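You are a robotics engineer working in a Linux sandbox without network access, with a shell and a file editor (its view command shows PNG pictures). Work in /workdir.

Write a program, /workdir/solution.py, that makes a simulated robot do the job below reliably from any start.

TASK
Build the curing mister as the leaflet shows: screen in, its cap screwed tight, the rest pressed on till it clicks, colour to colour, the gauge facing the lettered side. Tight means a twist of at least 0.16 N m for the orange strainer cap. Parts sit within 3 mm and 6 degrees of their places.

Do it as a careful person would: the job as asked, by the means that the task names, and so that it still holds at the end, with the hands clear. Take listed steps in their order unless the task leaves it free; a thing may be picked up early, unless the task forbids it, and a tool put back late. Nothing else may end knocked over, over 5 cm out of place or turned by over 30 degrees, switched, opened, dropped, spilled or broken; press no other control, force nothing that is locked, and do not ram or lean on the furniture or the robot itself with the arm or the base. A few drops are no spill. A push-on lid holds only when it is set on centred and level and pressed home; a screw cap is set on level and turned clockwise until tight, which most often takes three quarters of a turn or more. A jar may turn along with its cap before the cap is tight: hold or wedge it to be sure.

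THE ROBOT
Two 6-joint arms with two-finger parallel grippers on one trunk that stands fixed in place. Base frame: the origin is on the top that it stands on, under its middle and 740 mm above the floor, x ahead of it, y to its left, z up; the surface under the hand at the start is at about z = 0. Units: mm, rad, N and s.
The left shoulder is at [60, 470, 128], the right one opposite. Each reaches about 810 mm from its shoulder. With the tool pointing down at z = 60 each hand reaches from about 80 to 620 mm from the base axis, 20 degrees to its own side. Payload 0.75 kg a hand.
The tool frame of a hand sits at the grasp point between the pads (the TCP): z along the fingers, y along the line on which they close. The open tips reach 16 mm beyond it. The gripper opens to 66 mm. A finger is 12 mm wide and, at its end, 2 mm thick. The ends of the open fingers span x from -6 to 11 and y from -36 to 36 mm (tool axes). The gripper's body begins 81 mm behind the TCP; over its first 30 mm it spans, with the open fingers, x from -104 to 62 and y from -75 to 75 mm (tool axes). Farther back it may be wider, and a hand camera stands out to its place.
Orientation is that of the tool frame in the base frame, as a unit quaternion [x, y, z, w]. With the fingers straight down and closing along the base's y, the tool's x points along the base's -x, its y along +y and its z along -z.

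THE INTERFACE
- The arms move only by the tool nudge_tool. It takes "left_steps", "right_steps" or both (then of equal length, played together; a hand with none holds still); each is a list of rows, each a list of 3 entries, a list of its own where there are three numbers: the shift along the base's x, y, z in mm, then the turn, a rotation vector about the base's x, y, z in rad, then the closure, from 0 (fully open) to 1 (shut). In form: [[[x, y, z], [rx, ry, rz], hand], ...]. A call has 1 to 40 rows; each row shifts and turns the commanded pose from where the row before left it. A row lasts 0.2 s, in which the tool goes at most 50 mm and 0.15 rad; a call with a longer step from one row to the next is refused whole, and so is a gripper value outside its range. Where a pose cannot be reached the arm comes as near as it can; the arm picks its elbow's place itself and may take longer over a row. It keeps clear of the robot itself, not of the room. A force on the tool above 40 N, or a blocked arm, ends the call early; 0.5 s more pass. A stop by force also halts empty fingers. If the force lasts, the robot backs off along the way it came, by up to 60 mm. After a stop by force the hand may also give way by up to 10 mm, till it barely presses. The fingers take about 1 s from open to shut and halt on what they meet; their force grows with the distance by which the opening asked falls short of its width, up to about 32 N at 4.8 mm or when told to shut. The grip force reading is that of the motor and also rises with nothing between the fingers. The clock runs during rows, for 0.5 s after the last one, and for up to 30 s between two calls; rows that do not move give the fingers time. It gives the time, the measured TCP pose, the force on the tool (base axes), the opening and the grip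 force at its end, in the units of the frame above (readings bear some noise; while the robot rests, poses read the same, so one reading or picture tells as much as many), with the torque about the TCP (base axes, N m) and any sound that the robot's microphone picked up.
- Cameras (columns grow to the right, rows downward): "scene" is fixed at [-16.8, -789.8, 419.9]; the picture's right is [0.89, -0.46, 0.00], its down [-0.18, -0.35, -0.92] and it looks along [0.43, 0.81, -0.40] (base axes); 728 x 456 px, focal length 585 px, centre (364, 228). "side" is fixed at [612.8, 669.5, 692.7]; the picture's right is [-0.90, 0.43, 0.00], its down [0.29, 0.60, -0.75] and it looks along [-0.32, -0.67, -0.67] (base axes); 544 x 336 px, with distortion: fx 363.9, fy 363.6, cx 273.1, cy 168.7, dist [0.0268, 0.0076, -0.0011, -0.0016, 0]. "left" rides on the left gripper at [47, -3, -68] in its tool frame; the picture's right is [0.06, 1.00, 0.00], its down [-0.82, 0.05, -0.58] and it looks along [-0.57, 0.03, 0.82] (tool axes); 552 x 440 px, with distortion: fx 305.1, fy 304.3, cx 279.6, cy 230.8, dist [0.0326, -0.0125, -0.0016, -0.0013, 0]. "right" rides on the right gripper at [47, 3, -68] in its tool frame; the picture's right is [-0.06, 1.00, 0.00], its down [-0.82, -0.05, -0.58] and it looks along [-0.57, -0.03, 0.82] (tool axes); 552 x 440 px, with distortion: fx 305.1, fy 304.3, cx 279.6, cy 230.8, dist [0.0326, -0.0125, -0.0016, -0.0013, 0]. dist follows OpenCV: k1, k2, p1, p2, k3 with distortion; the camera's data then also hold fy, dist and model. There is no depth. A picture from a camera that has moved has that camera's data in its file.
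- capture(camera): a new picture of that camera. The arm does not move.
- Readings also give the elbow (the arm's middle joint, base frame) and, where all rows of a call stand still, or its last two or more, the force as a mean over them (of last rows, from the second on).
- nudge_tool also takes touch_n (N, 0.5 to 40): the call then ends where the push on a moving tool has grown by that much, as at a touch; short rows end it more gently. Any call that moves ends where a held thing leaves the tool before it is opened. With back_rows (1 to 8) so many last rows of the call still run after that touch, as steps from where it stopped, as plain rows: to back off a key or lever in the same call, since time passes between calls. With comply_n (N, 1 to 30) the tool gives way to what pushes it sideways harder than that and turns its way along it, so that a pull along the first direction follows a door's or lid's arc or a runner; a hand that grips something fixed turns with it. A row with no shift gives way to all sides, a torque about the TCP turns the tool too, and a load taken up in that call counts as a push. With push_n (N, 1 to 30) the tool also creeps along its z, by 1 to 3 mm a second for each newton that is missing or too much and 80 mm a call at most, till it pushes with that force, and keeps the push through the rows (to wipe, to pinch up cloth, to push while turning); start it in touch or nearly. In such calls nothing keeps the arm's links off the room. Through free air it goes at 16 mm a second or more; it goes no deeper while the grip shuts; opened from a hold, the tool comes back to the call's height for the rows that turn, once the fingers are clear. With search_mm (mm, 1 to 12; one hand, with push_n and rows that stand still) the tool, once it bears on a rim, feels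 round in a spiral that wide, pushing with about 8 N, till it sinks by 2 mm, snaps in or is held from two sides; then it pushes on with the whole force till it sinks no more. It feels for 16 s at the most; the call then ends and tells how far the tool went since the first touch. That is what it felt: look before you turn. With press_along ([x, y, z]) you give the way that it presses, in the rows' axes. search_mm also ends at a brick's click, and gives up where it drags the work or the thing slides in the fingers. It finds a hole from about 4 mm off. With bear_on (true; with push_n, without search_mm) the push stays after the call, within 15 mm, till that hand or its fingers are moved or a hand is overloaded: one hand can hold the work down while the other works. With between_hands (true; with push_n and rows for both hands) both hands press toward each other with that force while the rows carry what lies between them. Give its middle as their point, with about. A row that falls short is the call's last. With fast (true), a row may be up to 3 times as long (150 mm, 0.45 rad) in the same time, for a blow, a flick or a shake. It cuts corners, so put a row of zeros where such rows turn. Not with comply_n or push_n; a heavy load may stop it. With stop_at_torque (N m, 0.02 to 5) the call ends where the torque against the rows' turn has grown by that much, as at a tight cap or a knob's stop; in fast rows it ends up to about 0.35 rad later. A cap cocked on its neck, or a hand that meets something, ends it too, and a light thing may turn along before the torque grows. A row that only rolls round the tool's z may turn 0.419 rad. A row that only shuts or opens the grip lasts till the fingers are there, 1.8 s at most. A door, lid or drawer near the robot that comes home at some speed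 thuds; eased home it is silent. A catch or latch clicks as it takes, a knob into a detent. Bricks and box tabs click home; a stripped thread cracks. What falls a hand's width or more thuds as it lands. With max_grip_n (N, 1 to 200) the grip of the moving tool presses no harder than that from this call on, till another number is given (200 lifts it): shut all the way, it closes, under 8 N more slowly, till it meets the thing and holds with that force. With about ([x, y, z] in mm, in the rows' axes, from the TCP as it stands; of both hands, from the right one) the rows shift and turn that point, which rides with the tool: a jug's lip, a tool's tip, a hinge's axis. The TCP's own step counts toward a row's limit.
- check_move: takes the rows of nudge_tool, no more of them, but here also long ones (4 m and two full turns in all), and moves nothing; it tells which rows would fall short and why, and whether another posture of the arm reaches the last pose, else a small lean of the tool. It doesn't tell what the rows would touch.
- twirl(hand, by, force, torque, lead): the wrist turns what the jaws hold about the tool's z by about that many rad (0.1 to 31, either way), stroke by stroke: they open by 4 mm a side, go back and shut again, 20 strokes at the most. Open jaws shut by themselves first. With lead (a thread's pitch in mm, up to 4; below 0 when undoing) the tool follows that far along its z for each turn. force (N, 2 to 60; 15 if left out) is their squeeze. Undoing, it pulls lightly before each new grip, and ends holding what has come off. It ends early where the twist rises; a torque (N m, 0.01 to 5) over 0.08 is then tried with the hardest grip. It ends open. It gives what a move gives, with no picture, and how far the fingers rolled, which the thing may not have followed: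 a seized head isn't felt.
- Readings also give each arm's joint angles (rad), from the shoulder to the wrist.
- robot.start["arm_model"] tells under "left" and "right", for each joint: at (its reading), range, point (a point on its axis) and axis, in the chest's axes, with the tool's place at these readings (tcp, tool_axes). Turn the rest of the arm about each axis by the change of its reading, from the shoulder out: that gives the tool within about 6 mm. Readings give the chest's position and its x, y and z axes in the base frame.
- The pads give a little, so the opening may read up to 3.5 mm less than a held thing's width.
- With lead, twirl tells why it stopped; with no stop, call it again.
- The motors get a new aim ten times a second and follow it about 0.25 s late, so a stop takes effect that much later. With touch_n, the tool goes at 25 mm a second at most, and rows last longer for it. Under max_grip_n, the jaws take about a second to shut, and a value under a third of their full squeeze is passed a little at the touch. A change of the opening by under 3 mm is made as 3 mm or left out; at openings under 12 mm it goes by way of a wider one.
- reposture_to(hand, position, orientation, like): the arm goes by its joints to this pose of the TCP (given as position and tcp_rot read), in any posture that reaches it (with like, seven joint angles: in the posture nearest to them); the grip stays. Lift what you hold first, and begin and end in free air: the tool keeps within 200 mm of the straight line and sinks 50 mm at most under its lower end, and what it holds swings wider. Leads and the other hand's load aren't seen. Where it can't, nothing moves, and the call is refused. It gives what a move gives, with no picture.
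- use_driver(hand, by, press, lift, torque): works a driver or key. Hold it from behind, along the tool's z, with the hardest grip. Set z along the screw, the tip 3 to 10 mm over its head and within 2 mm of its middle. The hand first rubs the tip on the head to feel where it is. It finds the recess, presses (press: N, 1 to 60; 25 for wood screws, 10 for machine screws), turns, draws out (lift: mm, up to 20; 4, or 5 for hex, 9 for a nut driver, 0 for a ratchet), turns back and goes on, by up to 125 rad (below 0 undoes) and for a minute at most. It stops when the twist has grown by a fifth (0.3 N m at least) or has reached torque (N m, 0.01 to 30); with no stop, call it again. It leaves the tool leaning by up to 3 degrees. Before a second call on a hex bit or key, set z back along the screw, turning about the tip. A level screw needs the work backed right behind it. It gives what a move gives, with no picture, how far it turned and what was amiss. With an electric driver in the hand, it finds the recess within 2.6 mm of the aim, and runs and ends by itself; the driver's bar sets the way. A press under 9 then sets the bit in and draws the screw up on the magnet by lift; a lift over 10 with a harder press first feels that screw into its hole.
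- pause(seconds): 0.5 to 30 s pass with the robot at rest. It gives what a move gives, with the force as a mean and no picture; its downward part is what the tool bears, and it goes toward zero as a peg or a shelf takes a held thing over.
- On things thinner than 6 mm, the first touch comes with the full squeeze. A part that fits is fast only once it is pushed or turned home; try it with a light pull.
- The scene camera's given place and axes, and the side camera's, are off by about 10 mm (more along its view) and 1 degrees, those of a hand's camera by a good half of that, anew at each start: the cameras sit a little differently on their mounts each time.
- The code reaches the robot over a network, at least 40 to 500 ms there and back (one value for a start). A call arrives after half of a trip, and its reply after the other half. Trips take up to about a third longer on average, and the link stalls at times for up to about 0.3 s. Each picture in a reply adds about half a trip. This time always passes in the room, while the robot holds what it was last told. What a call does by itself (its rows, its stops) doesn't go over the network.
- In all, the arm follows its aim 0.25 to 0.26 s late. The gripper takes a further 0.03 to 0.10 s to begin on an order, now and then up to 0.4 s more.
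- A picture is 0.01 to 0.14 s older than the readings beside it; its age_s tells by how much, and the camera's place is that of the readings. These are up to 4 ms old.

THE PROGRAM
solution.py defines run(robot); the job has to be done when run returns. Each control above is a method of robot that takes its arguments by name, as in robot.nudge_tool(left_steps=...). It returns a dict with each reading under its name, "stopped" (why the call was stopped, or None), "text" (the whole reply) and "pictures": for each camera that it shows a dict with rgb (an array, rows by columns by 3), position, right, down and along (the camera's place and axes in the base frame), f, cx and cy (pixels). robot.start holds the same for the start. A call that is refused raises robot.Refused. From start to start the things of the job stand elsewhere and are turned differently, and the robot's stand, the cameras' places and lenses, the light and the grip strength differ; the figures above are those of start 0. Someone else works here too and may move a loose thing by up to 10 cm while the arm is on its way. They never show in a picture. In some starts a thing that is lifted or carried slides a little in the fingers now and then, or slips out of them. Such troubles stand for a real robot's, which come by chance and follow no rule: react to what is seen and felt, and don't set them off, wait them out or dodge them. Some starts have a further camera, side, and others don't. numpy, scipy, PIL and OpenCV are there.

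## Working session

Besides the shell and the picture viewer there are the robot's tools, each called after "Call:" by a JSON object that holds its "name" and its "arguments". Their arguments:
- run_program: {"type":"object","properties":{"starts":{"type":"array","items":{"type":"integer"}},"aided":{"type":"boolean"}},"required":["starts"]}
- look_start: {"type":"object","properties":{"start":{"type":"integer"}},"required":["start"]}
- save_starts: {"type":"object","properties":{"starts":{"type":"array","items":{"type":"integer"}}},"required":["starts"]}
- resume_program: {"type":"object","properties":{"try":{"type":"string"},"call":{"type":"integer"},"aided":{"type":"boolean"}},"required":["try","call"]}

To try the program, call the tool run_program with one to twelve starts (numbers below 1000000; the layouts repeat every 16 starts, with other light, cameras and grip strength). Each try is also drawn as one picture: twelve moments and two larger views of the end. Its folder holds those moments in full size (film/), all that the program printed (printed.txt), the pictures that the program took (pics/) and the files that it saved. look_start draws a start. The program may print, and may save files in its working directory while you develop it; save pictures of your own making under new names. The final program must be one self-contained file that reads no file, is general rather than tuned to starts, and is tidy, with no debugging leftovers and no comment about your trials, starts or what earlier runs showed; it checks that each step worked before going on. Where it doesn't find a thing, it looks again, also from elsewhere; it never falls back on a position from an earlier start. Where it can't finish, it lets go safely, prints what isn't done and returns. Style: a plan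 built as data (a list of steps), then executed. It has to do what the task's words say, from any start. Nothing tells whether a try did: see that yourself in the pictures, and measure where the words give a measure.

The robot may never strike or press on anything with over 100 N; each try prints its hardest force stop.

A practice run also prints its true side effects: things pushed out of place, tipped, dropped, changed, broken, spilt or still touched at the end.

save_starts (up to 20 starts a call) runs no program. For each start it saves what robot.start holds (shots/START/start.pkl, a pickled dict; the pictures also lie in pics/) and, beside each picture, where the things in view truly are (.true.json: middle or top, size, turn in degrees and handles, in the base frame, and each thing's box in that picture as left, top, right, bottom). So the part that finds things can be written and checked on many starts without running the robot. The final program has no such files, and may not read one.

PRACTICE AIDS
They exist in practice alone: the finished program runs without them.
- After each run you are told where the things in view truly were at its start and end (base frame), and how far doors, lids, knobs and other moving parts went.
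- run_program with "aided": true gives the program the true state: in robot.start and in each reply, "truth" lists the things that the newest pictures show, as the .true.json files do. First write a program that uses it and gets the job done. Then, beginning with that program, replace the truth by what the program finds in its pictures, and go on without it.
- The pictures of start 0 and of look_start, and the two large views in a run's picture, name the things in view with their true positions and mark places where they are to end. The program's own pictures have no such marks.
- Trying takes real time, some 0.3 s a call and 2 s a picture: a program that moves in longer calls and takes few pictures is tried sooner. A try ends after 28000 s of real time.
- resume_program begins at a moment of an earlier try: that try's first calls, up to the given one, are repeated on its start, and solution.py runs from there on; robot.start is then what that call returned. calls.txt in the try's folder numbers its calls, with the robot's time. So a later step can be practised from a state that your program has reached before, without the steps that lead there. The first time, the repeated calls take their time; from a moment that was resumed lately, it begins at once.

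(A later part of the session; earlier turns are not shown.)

Call:
{"name": "run_program", "arguments": {"starts": [13,10,3], "aided": true}}

```text
start 13: the program ran to its end; ended at 450 s after 212 calls; force stops 0; side effects: none; picture: runs/016_start13/film.png
truly, at the start (base frame, mm): mister block middle [360.0, 7.0, 36.0], turned -22.0 degrees; strainer screen middle [356.0, 431.0, 33.0], turned 161.0 degrees; red riser middle [531.0, -247.0, 16.0], turned 83.0 degrees; red nozzle middle [326.0, -336.0, 21.0], turned -48.0 degrees; red tap knob middle [164.0, -260.0, 14.0], turned 25.0 degrees; yellow riser middle [413.0, -315.0, 64.0], turned -90.0 degrees; yellow nozzle middle [497.0, -355.0, 21.0], turned -103.0 degrees; yellow tap knob middle [229.0, -167.0, 26.0], turned 44.0 degrees; green riser middle [413.0, -245.0, 76.0], turned -90.0 degrees; green nozzle middle [335.0, -297.0, 21.0], turned -121.0 degrees; green tap knob middle [257.0, -318.0, 26.0], turned 69.0 degrees; pressure gauge middle [434.0, 342.0, 22.0], turned -179.0 degrees; blue hose tail middle [496.0, 339.0, 22.0], turned -133.0 degrees; black drain cap middle [284.0, 359.0, 22.0], turned 127.0 degrees; orange strainer cap middle [208.0, 315.0, 33.0], turned -119.0 degrees; mister ware board middle [353.0, 50.0, 12.0], turned -90.0 degrees
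truly, at the end (base frame, mm): mister block middle [359.0, 8.0, 36.0], turned -23.0 degrees; strainer screen middle [262.0, 74.0, 58.0], turned 101.0 degrees; red riser middle [531.0, -247.0, 16.0], turned 83.0 degrees; red nozzle middle [326.0, -336.0, 21.0], turned -48.0 degrees; red tap knob middle [164.0, -260.0, 14.0], turned 25.0 degrees; yellow riser middle [413.0, -315.0, 64.0], turned -90.0 degrees; yellow nozzle middle [497.0, -355.0, 21.0], turned -103.0 degrees; yellow tap knob middle [229.0, -167.0, 26.0], turned 44.0 degrees; green riser middle [413.0, -245.0, 76.0], turned -90.0 degrees; green nozzle middle [335.0, -297.0, 21.0], turned -121.0 degrees; green tap knob middle [257.0, -318.0, 26.0], turned 69.0 degrees; pressure gauge middle [434.0, 342.0, 22.0], turned -179.0 degrees; blue hose tail middle [495.0, 339.0, 22.0], turned -133.0 degrees; black drain cap middle [284.0, 359.0, 22.0], turned 127.0 degrees; orange strainer cap middle [262.0, 74.0, 68.0], turned 65.0 degrees; yellow cloth middle [119.0, 672.0, 21.0], its own corners [[70.0, 698.0, 1.0], [133.0, 585.0, 3.0], [111.0, 724.0, 53.0], [172.0, 772.0, 1.0]], 18% lying open

start 10: the program ran to its end; ended at 280 s after 140 calls; force stops 0; side effects: none; picture: runs/016_start10/film.png
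truly, at the start (base frame, mm): mister block middle [432.0, 14.0, 36.0], turned -83.0 degrees; strainer screen middle [252.0, 222.0, 33.0], turned 162.0 degrees; red riser middle [397.0, -380.0, 17.0], turned -153.0 degrees; red nozzle middle [480.0, -261.0, 21.0], turned -88.0 degrees; red tap knob middle [240.0, -265.0, 26.0], turned -35.0 degrees; yellow riser middle [413.0, -315.0, 64.0], turned -90.0 degrees; yellow nozzle middle [354.0, -363.0, 21.0], turned -55.0 degrees; yellow tap knob middle [165.0, -120.0, 14.0], turned 87.0 degrees; green riser middle [413.0, -245.0, 76.0], turned -90.0 degrees; green nozzle middle [477.0, -319.0, 21.0], turned -155.0 degrees; green tap knob middle [159.0, -230.0, 14.0], turned -117.0 degrees; pressure gauge middle [374.0, 345.0, 22.0], turned -5.0 degrees; blue hose tail middle [497.0, 296.0, 22.0], turned -37.0 degrees; black drain cap middle [190.0, 300.0, 22.0], turned 65.0 degrees; orange strainer cap middle [269.0, 291.0, 33.0], turned 30.0 degrees; mister ware board middle [353.0, 50.0, 12.0], turned -90.0 degrees
truly, at the end (base frame, mm): mister block middle [432.0, 14.0, 36.0], turned -83.0 degrees; strainer screen middle [252.0, 222.0, 33.0], turned 162.0 degrees; red riser middle [397.0, -380.0, 17.0], turned -153.0 degrees; red nozzle middle [480.0, -261.0, 21.0], turned -88.0 degrees; red tap knob middle [403.0, -5.0, 54.0], turned -165.0 degrees; yellow riser middle [413.0, -315.0, 64.0], turned -90.0 degrees; yellow nozzle middle [354.0, -363.0, 21.0], turned -55.0 degrees; yellow tap knob middle [165.0, -120.0, 14.0], turned 87.0 degrees; green riser middle [413.0, -245.0, 76.0], turned -90.0 degrees; green nozzle middle [477.0, -319.0, 21.0], turned -155.0 degrees; green tap knob middle [416.0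, -110.0, 54.0], turned 38.0 degrees; pressure gauge middle [374.0, 345.0, 22.0], turned -5.0 degrees; blue hose tail middle [497.0, 296.0, 22.0], turned -37.0 degrees; black drain cap middle [381.0, 126.0, 50.0], turned -76.0 degrees; orange strainer cap middle [269.0, 291.0, 33.0], turned 30.0 degrees; yellow cloth middle [119.0, 672.0, 21.0], its own corners [[70.0, 698.0, 1.0], [133.0, 585.0, 3.0], [111.0, 724.0, 53.0], [172.0, 772.0, 1.0]], 18% lying open

start 3: the program ran to its end; ended at 247 s after 136 calls; force stops 0; side effects: none; picture: runs/016_start3/film.png
truly, at the start (base frame, mm): mister block middle [323.0, 78.0, 36.0], turned -172.0 degrees; strainer screen middle [314.0, 375.0, 33.0], turned 136.0 degrees; red riser middle [338.0, -380.0, 16.0], turned -59.0 degrees; red nozzle middle [485.0, -301.0, 21.0], turned 94.0 degrees; red tap knob middle [213.0, -281.0, 26.0], turned -30.0 degrees; yellow riser middle [413.0, -315.0, 64.0], turned -90.0 degrees; yellow nozzle middle [500.0, -185.0, 22.0], turned 116.0 degrees; yellow tap knob middle [99.0, -68.0, 14.0], turned -130.0 degrees; green riser middle [413.0, -245.0, 76.0], turned -90.0 degrees; green nozzle middle [457.0, -233.0, 22.0], turned 118.0 degrees; green tap knob middle [309.0, -310.0, 26.0], turned -32.0 degrees; pressure gauge middle [401.0, 400.0, 22.0], turned -120.0 degrees; blue hose tail middle [406.0, 349.0, 22.0], turned -130.0 degrees; black drain cap middle [171.0, 288.0, 10.0], turned 96.0 degrees; orange strainer cap middle [194.0, 341.0, 33.0], turned -133.0 degrees; mister ware board middle [353.0, 50.0, 12.0], turned -90.0 degrees
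truly, at the end (base frame, mm): mister block middle [323.0, 78.0, 36.0], turned -172.0 degrees; strainer screen middle [314.0, 375.0, 33.0], turned 137.0 degrees; red riser middle [338.0, -380.0, 16.0], turned -59.0 degrees; red nozzle middle [485.0, -301.0, 21.0], turned 94.0 degrees; red tap knob middle [213.0, -281.0, 26.0], turned -30.0 degrees; yellow riser middle [413.0, -315.0, 64.0], turned -90.0 degrees; yellow nozzle middle [500.0, -185.0, 22.0], turned 116.0 degrees; yellow tap knob middle [99.0, -68.0, 14.0], turned -130.0 degrees; green riser middle [208.0, 31.0, 104.0], turned 48.0 degrees; green nozzle middle [207.0, 31.0, 172.0], turned -3.0 degrees; green tap knob middle [309.0, -310.0, 26.0], turned -32.0 degrees; pressure gauge middle [401.0, 400.0, 22.0], turned -120.0 degrees; blue hose tail middle [406.0, 349.0, 22.0], turned -130.0 degrees; black drain cap middle [171.0, 288.0, 10.0], turned 96.0 degrees; orange strainer cap middle [194.0, 341.0, 33.0], turned -133.0 degrees; yellow cloth middle [119.0, 672.0, 21.0], its own corners [[70.0, 698.0, 1.0], [133.0, 585.0, 3.0], [111.0, 724.0, 53.0], [172.0, 772.0, 1.0]], 18% lying open
```

```bash
cd /workdir; ls; ls src dev; wc -l src/*; cat runs/016_start13/log.txt
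```

```text
build.py
dev
pics
runs
shots
solution.py
src
start0
tools
view
dev:
base0.py
cal1.py
cal2.py
cal3.py
cal4.py
cal5.py
calf.py
col0.py
col1.py
col2.py
colours.pkl
dbg.py
dims.py
dims2.py
exp1.py
exp2.py
exp3.py
exp4.py
exp5.py
exp6.py
exp7.py
exp8.py
fit6.pkl
fit6b.pkl
fv.py
geo0.py
gmm.py
grip.py
init6.pkl
lib.py
mounts.pkl
off.py
sid.py
sid2.py
sid3.py
sid4.py
sid5.py
spy.py
t_col.py
t_j.py
t_loc.py
t_loc2.py
t_mount.py
t_ortho.py
t_plan.py
t_plan2.py
t_yaw.py

src:
10_geometry.py
20_shapes.py
25_parts.py
30_colours.py
35_vision.py
38_room.py
40_search.py
45_calibration.py
50_arm.py
60_planning.py
70_watching.py
80_building.py
90_plan.py
   135 src/10_geometry.py
   182 src/20_shapes.py
    95 src/25_parts.py
    33 src/30_colours.py
   229 src/35_vision.py
   137 src/38_room.py
   209 src/40_search.py
    71 src/45_calibration.py
   174 src/50_arm.py
   238 src/60_planning.py
   175 src/70_watching.py
   205 src/80_building.py
    48 src/90_plan.py
  1931 total
   0     0    1  /workdir/runs/016_start13
   0     0    1  get_ready 
  14    19    1  survey 
  14    19    1   find_block 
  16    23    2    take_in> #5 True sup 0.93 n 800 chi 1 moved [ 5.3 -3.8  2.2 -0.1]
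  18    27    2    take_in> #6 True sup 0.90 n 793 chi 1 moved [ 0.5 -0.9  0.1  0.1]
  20    33    2    take_in> #7 True sup 0.94 n 894 chi 4 moved [ 0.3 -0.7 -0.4 -0.2]
  22    39    2    take_in> #8 True sup 0.94 n 808 chi 4 moved [0.3 0.4 0.7 0.1]
  34    61    3   find_block 
  37    69    3    take_in> #15 True sup 0.93 n 826 chi 3 moved [-4.6 -8.1 -1.6  0.5]
  39    76    4    take_in> #16 True sup 0.88 n 789 chi 3 moved [ 0.8 -1.5 -2.1  0.1]
  41    82    4    take_in> #17 True sup 0.95 n 740 chi 1 moved [-0.9 -0.2  0.3  0.1]
  43    90    4    take_in> #18 True sup 0.95 n 863 chi 3 moved [0.5 0.4 0.  0.1]
  55   110   15   locate> #24 green riser 0.87 err [4.3 3.6 0.9] tilt 0/0; strainer cap 0.95 err [-3.1  2.1 -2.5] tilt 0/0; yellow riser 0.79 err [4.8 3.4 0.7] tilt 0/0; yellow knob 0.94 err [ 2.9  2.4 -1.1] tilt 0/0; red knob 0.93 err [ 3.9  1.4 -1.1] tilt 0/0; hose tail 0.86 err [-2.7  5.6 -2.4] tilt 95/97; drain cap 0.91 err [-3.2  2.6 -1. ] tilt 0/0; red nozzle 0.85 err [ 5.9  2.7 -0.7] tilt 90/90; green knob 0.83 err [ 4.7  2.1 -0.8] tilt 0/0; screen 0.80 err [-4.1  4.1 -2.2] tilt 1/0; green nozzle 0.80 err [4.6 2.1 0.5] tilt 90/90; red riser 0.70 err [4.3 5.6 0.5] tilt 80/80; gauge 0.73 err [-2.9  3.9 -1.3] tilt 90/91; yellow nozzle 0.51 err [12.8  6.1 -4.9] tilt 0/90
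  55   110   15   locate> #24 
  55   110   15  survey> board [353.01  83.37] missing []
  55   110   15  drop_in screen
  55   110   15   inspect screen
  60   132   15    locate> #26 screen 0.79 err [-3.6  3.2 -2.7] tilt 1/0
  60   132   16   route> left lean 0 r 11 cost 0.6 spot None
  60   132   16   pick screen
  63   138   16    judge #27 0.91 moved [ 1.   0.7 -1.2  0.2 -0.4  0.2] err [-2.8  3.8 -3.9] tilt 1/0
  64   140   16    settle> True [-1.1 -0.1 -0.3]
  66   144   16    settle> True [1.  0.6 0.7]
  69   148   16    find_in_hand> #28 sup 0.92 n 123 change [ 0.3  0.2 -0.9 -0.1  0.2  0. ] y 0.2 w 20.7 err [-2.7  4.  -2.7] tilt 1/0
  69   148   16   lower_onto 
  71   153   16    find_in_hand> #29 sup 0.93 n 122 change [ 0.  -0.   0.3  0.   0.1 -0. ] y 0.2 w 20.7 err [ 0.6  1.7 -1.6] tilt 0/1
  71   153   16    take_in> #29 True sup 0.93 n 454 chi 2 moved [ 0.3 -0.6 -0.1  0. ]
  73   155   16    find_in_hand> #30 sup 0.90 n 122 change [-0.   0.1 -0.2 -0.1 -0.1  0. ] y 0.2 w 20.7 err [ 0.5  2.3 -1.4] tilt 0/1
  73   155   16    take_in> #30 True sup 0.88 n 454 chi 1 moved [-0.1  0.1  0.3  0. ]
  79   164   16    settle> False [ 0.4  0.4 -0.1]
  80   168   16    wiggle_to> over [ 1.7 -0.1 16.1] entry 20.0 F [0.3, -2.0, 7.9] T [-0.16, -0.18, 0.02] w 20.7
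  81   171   16   let_go F [4.2, -7.6, 12.2] T [0.33, 0.28, 0.01] w 20.7
  86   177   16    take_in> #31 True sup 0.88 n 563 chi 1 moved [0.  0.  0.3 0. ]
  86   177   17   sits_right> False err [-0.3  1.8  1.9] tilt 0/0
  86   177   17  drop_in> DONE screen
  86   177   17  screw_on strainer cap
  86   177   17   inspect strainer cap
  91   189   17    locate> #33 strainer cap 0.89 err [-2.4  1.5 -2. ] tilt 0/0
  91   189   17   route> left lean 24 r 21 cost 0.6 spot None
  91   189   17   pick strainer cap
  94   199   17    judge #34 0.01 moved [ 0.3 -0.2  0.1 -0.   0.  -0.2] err [-66.   48.3  -2. ] tilt 0/0
  94   199   17    SETBACK in pick it is not where it was
  94   199   17  recover 
  96   202   17  screw_on strainer cap
  96   202   17   inspect strainer cap
 101   212   18    locate> #36 
 101   212   18   search_near strainer cap
 105   220   18    locate> #38 strainer cap 0.68 err [-2.5  2.6 -0.8] tilt 0/0
 105   220   18   inspect strainer cap
 109   228   18    locate> #40 strainer cap 0.93 err [-2.4  2.5 -1.9] tilt 0/0
 109   228   18   route> left lean 0 r 21 cost 0.2 spot None
 109   228   18   pick strainer cap
 112   239   19    judge #41 0.92 moved [ 0.4 -1.1 -0.9 -0.4 -0.2  3.7] err [-2.   1.6 -2.8] tilt 0/0
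 113   242   19    settle> True [0.  0.6 0.6]
 114   243   19    settle> True [-0.2  0.3  0.7]
 117   248   19    find_in_hand> #42 sup 0.75 n 224 change [-0.4  0.  -0.3 -0.2 -0.2  0. ] y 0.0 w 40.3 err [-2.   1.8 -1.9] tilt 0/0
 120   260   19   find_in_hand> #43 sup 0.82 n 218 change [-0.1 -0.  -0.1  0.2 -0.   0. ] y -0.0 w 40.3 err [-0.6  2.8 -1.6] tilt 0/1
 120   260   19   take_in> #43 True sup 0.86 n 152 chi 1 moved [-0.1 -0.1 -1.1  0. ]
 121   262   19   settle> True [-0.3 -1.2  0.5]
 123   264   19   find_in_hand> #44 sup 0.83 n 221 change [-0.  -0.   0.1  0.2  0.3  0. ] y -0.0 w 40.3 err [-1.1  3.  -2. ] tilt 1/1
 123   264   19   take_in> #44 True sup 0.91 n 122 chi 0 moved [-0.1 -0.  -0.5  0. ]
 128   271   19   settle> True [-0.1  0.2  0.1]
 129   275   19   wiggle_to> over [ 1.6 -0.1 13.6] entry 16.0 F [5.1, -9.5, 13.9] T [0.32, 0.3, 0.0] w 40.0
 130   280   19   wiggle_to> over [ 2.4 -1.  13.4] entry 16.0 F [3.4, -5.0, 15.2] T [0.36, 0.3, -0.03] w 39.8
 131   280   19   find_in_hand> #45 sup 0.78 n 224 change [-1.7  0.4 -0.9 -0.8 -3.9 -0.1] y 0.3 w 39.8 err [-0.3  2.5 -1.1] tilt 3/3
 131   280   19   take_in> #45 True sup 0.82 n 100 chi 1 moved [-0.2  0.   0.3  0.1]
 131   280   19   over [ 0.87 -0.6  14.28]
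 131   280   19   let_go F [3.4, -5.0, 15.2] T [0.36, 0.3, -0.03] w 39.8
 136   287   19   take_in> #46 True sup 0.95 n 114 chi 2 moved [ 0.1  0.5 -1.5  0.2]
 136   287   19   cap #46 [-0.29  0.92  5.72  0.14  0.18  0.15] 0.9377777777777778 {'name': 'orange strainer cap', 'centre': [263.0, 73.0, 72.0], 'size': [42.0, 42.0, 42.0], 'yaw': 73.0, 'tilt': 0, 'foot_top_z': [51.0, 93.0]} [360.0, 7.0, 36.0] -22.0
 136   287   20   stroke left 185 lean 0
 140   299   20   take_in> #47 True sup 0.92 n 321 chi 2 moved [-0.1 -0.   0.6 -0. ]
 140   299   20   cap #47 [ 0.35  0.27  6.65  0.2  -0.17 -5.4 ] 0.922077922077922 {'name': 'orange strainer cap', 'centre': [263.0, 73.0, 72.0], 'size': [42.0, 42.0, 42.0], 'yaw': 73.0, 'tilt': 0, 'foot_top_z': [51.0, 93.0]} [360.0, 7.0, 36.0] -22.0
 145   307   20   settle> False [-0.7  0.4 -3.3]
 146   310   20   closed F [5.5, -12.6, -0.1] T [0.32, 0.04, -0.03] w 41.4 9.2
 147   312   20   turned 30 miss [ 0.3  0.1 -0.6 -0.   0.   0.1] Tz 0.03 Ttool -0.03 rolllag -0.07 F [-4.8, 9.2, 1.6] T [0.2, -0.1, 0.03] w 41.1
 148   315   20   turned 60 miss [ 0.6  0.2 -0.8 -0.  -0.   0.2] Tz 0.12 Ttool -0.12 rolllag -0.17 F [-5.6, 14.4, 0.5] T [-0.39, -0.12, 0.12] w 41.1
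 149   317   20   turned 90 miss [ 0.8  0.  -0.9 -0.  -0.1  0.1] Tz 0.15 Ttool -0.15 rolllag -0.16 F [-5.9, 15.3, -0.2] T [-0.45, -0.07, 0.15] w 41.1
 150   320   20   turned 120 miss [ 0.7 -0.2 -1.   0.  -0.1 -0.5] Tz 0.00 Ttool 0.00 rolllag 0.41 F [1.9, 0.0, 4.8] T [-0.19, -0.44, 0.0] w 41.1
 151   322   20   turned 150 miss [ 0.7 -0.  -1.  -0.1 -0.1 -0.1] Tz 0.04 Ttool -0.04 rolllag 0.07 F [12.1, -19.5, -0.1] T [0.45, 0.13, 0.04] w 41.1
 152   325   20   turned 180 miss [ 0.7 -0.1 -1.   0.  -0.   0. ] Tz 0.07 Ttool -0.07 rolllag -0.07 F [12.2, -20.1, -0.8] T [0.35, 0.28, 0.07] w 41.1
 152   325   20   let_go F [12.2, -20.1, -0.8] T [0.35, 0.28, 0.07] w 41.1
 157   331   20   take_in> #48 True sup 0.80 n 230 chi 3 moved [-0.   0.3  1.   0.1]
 157   331   20   cap #48 [-0.02 -0.03  6.84 -0.54 -0.08 -4.76] 0.9074889867841409 {'name': 'orange strainer cap', 'centre': [262.0, 74.0, 71.0], 'size': [42.0, 42.0, 42.0], 'yaw': -110.0, 'tilt': 0, 'foot_top_z': [50.0, 92.0]} [359.0, 8.0, 36.0] -23.0
 160   339   20   take_in> #49 True sup 0.90 n 234 chi 3 moved [-0.1 -0.   0.7 -0. ]
 160   339   20   cap #49 [ 0.68  0.41  4.99  0.11 -0.29  1.59] 0.9605263157894737 {'name': 'orange strainer cap', 'centre': [262.0, 74.0, 71.0], 'size': [42.0, 42.0, 42.0], 'yaw': -110.0, 'tilt': 0, 'foot_top_z': [50.0, 92.0]} [359.0, 8.0, 36.0] -23.0
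 161   342   20   settle> True [-0.1 -0.4  1.1]
 162   344   20   closed F [0.7, -2.7, 7.1] T [0.17, 0.12, 0.02] w 40.9 9.1
 163   347   21   turned 210 miss [ 0.3  0.2 -0.4 -0.3  0.1  0.5] Tz 0.03 Ttool -0.03 rolllag -0.09 F [-6.4, 9.8, 3.7] T [0.19, -0.02, 0.03] w 40.9
 164   349   21   turned 240 miss [ 0.7  0.3 -0.5 -0.3 -0.   0.5] Tz 0.06 Ttool -0.06 rolllag -0.12 F [-1.6, 4.7, 5.8] T [0.4, 0.13, 0.06] w 40.9
 165   351   21   turned 270 miss [ 0.8 -0.3 -0.7 -0.3  0.1  0.4] Tz 0.07 Ttool -0.07 rolllag 0.06 F [-0.4, 1.9, 6.5] T [0.28, 0.19, 0.07] w 40.9
 166   354   21   turned 300 miss [ 0.9 -0.5 -0.9 -0.2  0.1  0.4] Tz 0.06 Ttool -0.06 rolllag -0.04 F [1.8, -3.8, 6.1] T [-0.07, -0.17, 0.06] w 40.9
 167   356   21   turned 330 miss [ 0.5 -0.7 -1.3 -0.4 -0.1 -0.1] Tz 0.02 Ttool -0.02 rolllag 0.36 F [7.9, -12.0, -4.3] T [-0.04, -0.16, 0.02] w 40.9
 168   359   21   turned 360 miss [ 0.4 -1.  -1.7 -0.4  0.1  0. ] Tz 0.01 Ttool -0.01 rolllag 0.37 F [7.9, -18.4, 2.3] T [0.48, 0.02, 0.01] w 40.9
 168   359   21   let_go F [7.9, -18.4, 2.3] T [0.48, 0.02, 0.01] w 40.9
 173   365   21   take_in> #50 True sup 0.80 n 229 chi 1 moved [ 0.1 -0.1  0.5  0. ]
 173   365   21   cap #50 [-0.05 -0.11  5.59 -0.44  0.14 -5.15] 0.920704845814978 {'name': 'orange strainer cap', 'centre': [262.0, 74.0, 70.0], 'size': [42.0, 42.0, 42.0], 'yaw': 70.0, 'tilt': 0, 'foot_top_z': [49.0, 91.0]} [359.0, 8.0, 36.0] -23.0
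 176   374   21   take_in> #51 True sup 0.92 n 240 chi 3 moved [-0.1 -0.   0.7 -0. ]
 176   374   21   cap #51 [ 0.58  0.07  4.74  0.11 -0.33 -4.26] 0.9606986899563319 {'name': 'orange strainer cap', 'centre': [262.0, 74.0, 70.0], 'size': [42.0, 42.0, 42.0], 'yaw': 70.0, 'tilt': 0, 'foot_top_z': [49.0, 91.0]} [359.0, 8.0, 36.0] -23.0
 181   382   21   settle> False [-0.2 -0.1 -3.6]
 182   384   21   closed F [1.7, -3.0, -3.5] T [-0.14, 0.04, 0.03] w 40.9 9.2
 183   387   21   turned 390 miss [-0.   0.9 -0.5  0.1 -0.   0.6] Tz 0.06 Ttool -0.06 rolllag -0.50 F [-9.4, 18.9, 2.2] T [-0.4, -0.2, 0.06] w 40.9
 184   389   21   turned 420 miss [ 0.2  1.4 -0.5  0.2  0.  -0.1] Tz 0.00 Ttool -0.00 rolllag 0.23 F [-7.0, 17.3, 2.3] T [-0.2, -0.33, 0.0] w 40.9
 185   391   21   turned 450 miss [ 1.   1.8 -0.8  0.2  0.1  0.2] Tz 0.04 Ttool -0.04 rolllag 0.17 F [-4.5, 13.7, 4.0] T [0.13, -0.1, 0.04] w 40.9
 186   394   21   turned 480 miss [ 1.8  0.9 -2.6  0.1 -0.3  0. ] Tz -0.02 Ttool 0.02 rolllag 0.07 F [1.2, 0.7, 7.1] T [0.11, -0.18, -0.02] w 40.7
 187   396   21   turned 510 miss [ 1.9  0.6 -2.5 -0.2 -0.2  0.3] Tz 0.03 Ttool -0.03 rolllag 0.01 F [7.7, -10.7, 0.2] T [-0.03, -0.17, 0.03] w 40.7
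 188   399   21   turned 540 miss [ 2.3  0.3 -2.7 -0.1  0.   0.1] Tz 0.02 Ttool -0.02 rolllag 0.26 F [9.6, -16.5, -0.1] T [-0.07, -0.24, 0.02] w 40.7
 188   399   21   let_go F [9.6, -16.5, -0.1] T [-0.07, -0.24, 0.02] w 40.7
 193   405   21   take_in> #52 True sup 0.79 n 233 chi 1 moved [ 0.1 -0.   0.5  0. ]
 193   405   21   cap #52 [-0.33 -0.64  2.88 -0.32  0.02 -0.  ] 0.9292035398230089 {'name': 'orange strainer cap', 'centre': [262.0, 74.0, 69.0], 'size': [42.0, 42.0, 42.0], 'yaw': -112.0, 'tilt': 0, 'foot_top_z': [48.0, 90.0]} [359.0, 8.0, 36.0] -23.0
 195   413   22   take_in> #53 True sup 0.90 n 230 chi 2 moved [-0.1 -0.1  0.7 -0. ]
 195   413   22   cap #53 [ 0.63  0.12  3.44  0.12 -0.27 -3.49] 0.9347826086956522 {'name': 'orange strainer cap', 'centre': [262.0, 74.0, 69.0], 'size': [42.0, 42.0, 42.0], 'yaw': -112.0, 'tilt': 0, 'foot_top_z': [48.0, 90.0]} [359.0, 8.0, 36.0] -23.0
 199   420   22   settle> True [-0.4 -0.8  0.6]
 200   422   22   closed F [-1.9, 5.6, 3.0] T [-0.07, 0.12, 0.04] w 40.7 8.8
 201   424   22   turned 570 miss [ 0.   0.6 -0.4  0.1  0.2  0.3] Tz 0.02 Ttool -0.02 rolllag -0.22 F [-7.3, 13.1, 1.5] T [-0.43, -0.3, 0.02] w 40.7
 202   427   22   turned 600 miss [ 0.1  0.9 -0.8  0.1  0.2  0.2] Tz 0.07 Ttool -0.07 rolllag -0.13 F [-7.8, 18.9, 4.8] T [-0.31, -0.07, 0.07] w 40.7
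 203   429   22   turned 630 miss [ 1.   0.6 -1.   0.3 -0.   0. ] Tz 0.11 Ttool -0.11 rolllag -0.05 F [-1.8, 10.0, 8.5] T [0.49, 0.25, 0.11] w 40.7
 204   432   22   turned 660 miss [ 1.4  0.1 -1.5  0.2  0.1  0.3] Tz 0.01 Ttool -0.01 rolllag -0.22 F [1.7, -1.4, 10.5] T [0.46, 0.01, 0.01] w 40.7
 205   434   22   turned 690 miss [ 1.3 -0.2 -1.9  0.1 -0.1  0.1] Tz 0.04 Ttool -0.04 rolllag -0.08 F [10.1, -15.6, -2.4] T [0.35, -0.05, 0.04] w 40.5
 206   437   22   turned 720 miss [ 1.2 -0.4 -1.9  0.1 -0.   0.3] Tz 0.08 Ttool -0.08 rolllag -0.24 F [4.6, -2.5, -7.9] T [-0.33, -0.24, 0.08] w 40.5
 206   437   22   let_go F [4.6, -2.5, -7.9] T [-0.33, -0.24, 0.08] w 40.5
 211   443   22   take_in> #54 True sup 0.82 n 232 chi 1 moved [0.1 0.1 0.4 0.1]
 211   443   22   cap #54 [ 0.08 -0.52  2.16 -0.51 -0.11  0.26] 0.9216589861751152 {'name': 'orange strainer cap', 'centre': [262.0, 74.0, 68.0], 'size': [42.0, 42.0, 42.0], 'yaw': 65.0, 'tilt': 0, 'foot_top_z': [47.0, 89.0]} [359.0, 8.0, 36.0] -23.0
 211   443   22  screw_on> DONE strainer cap
 212   450   22  END
```

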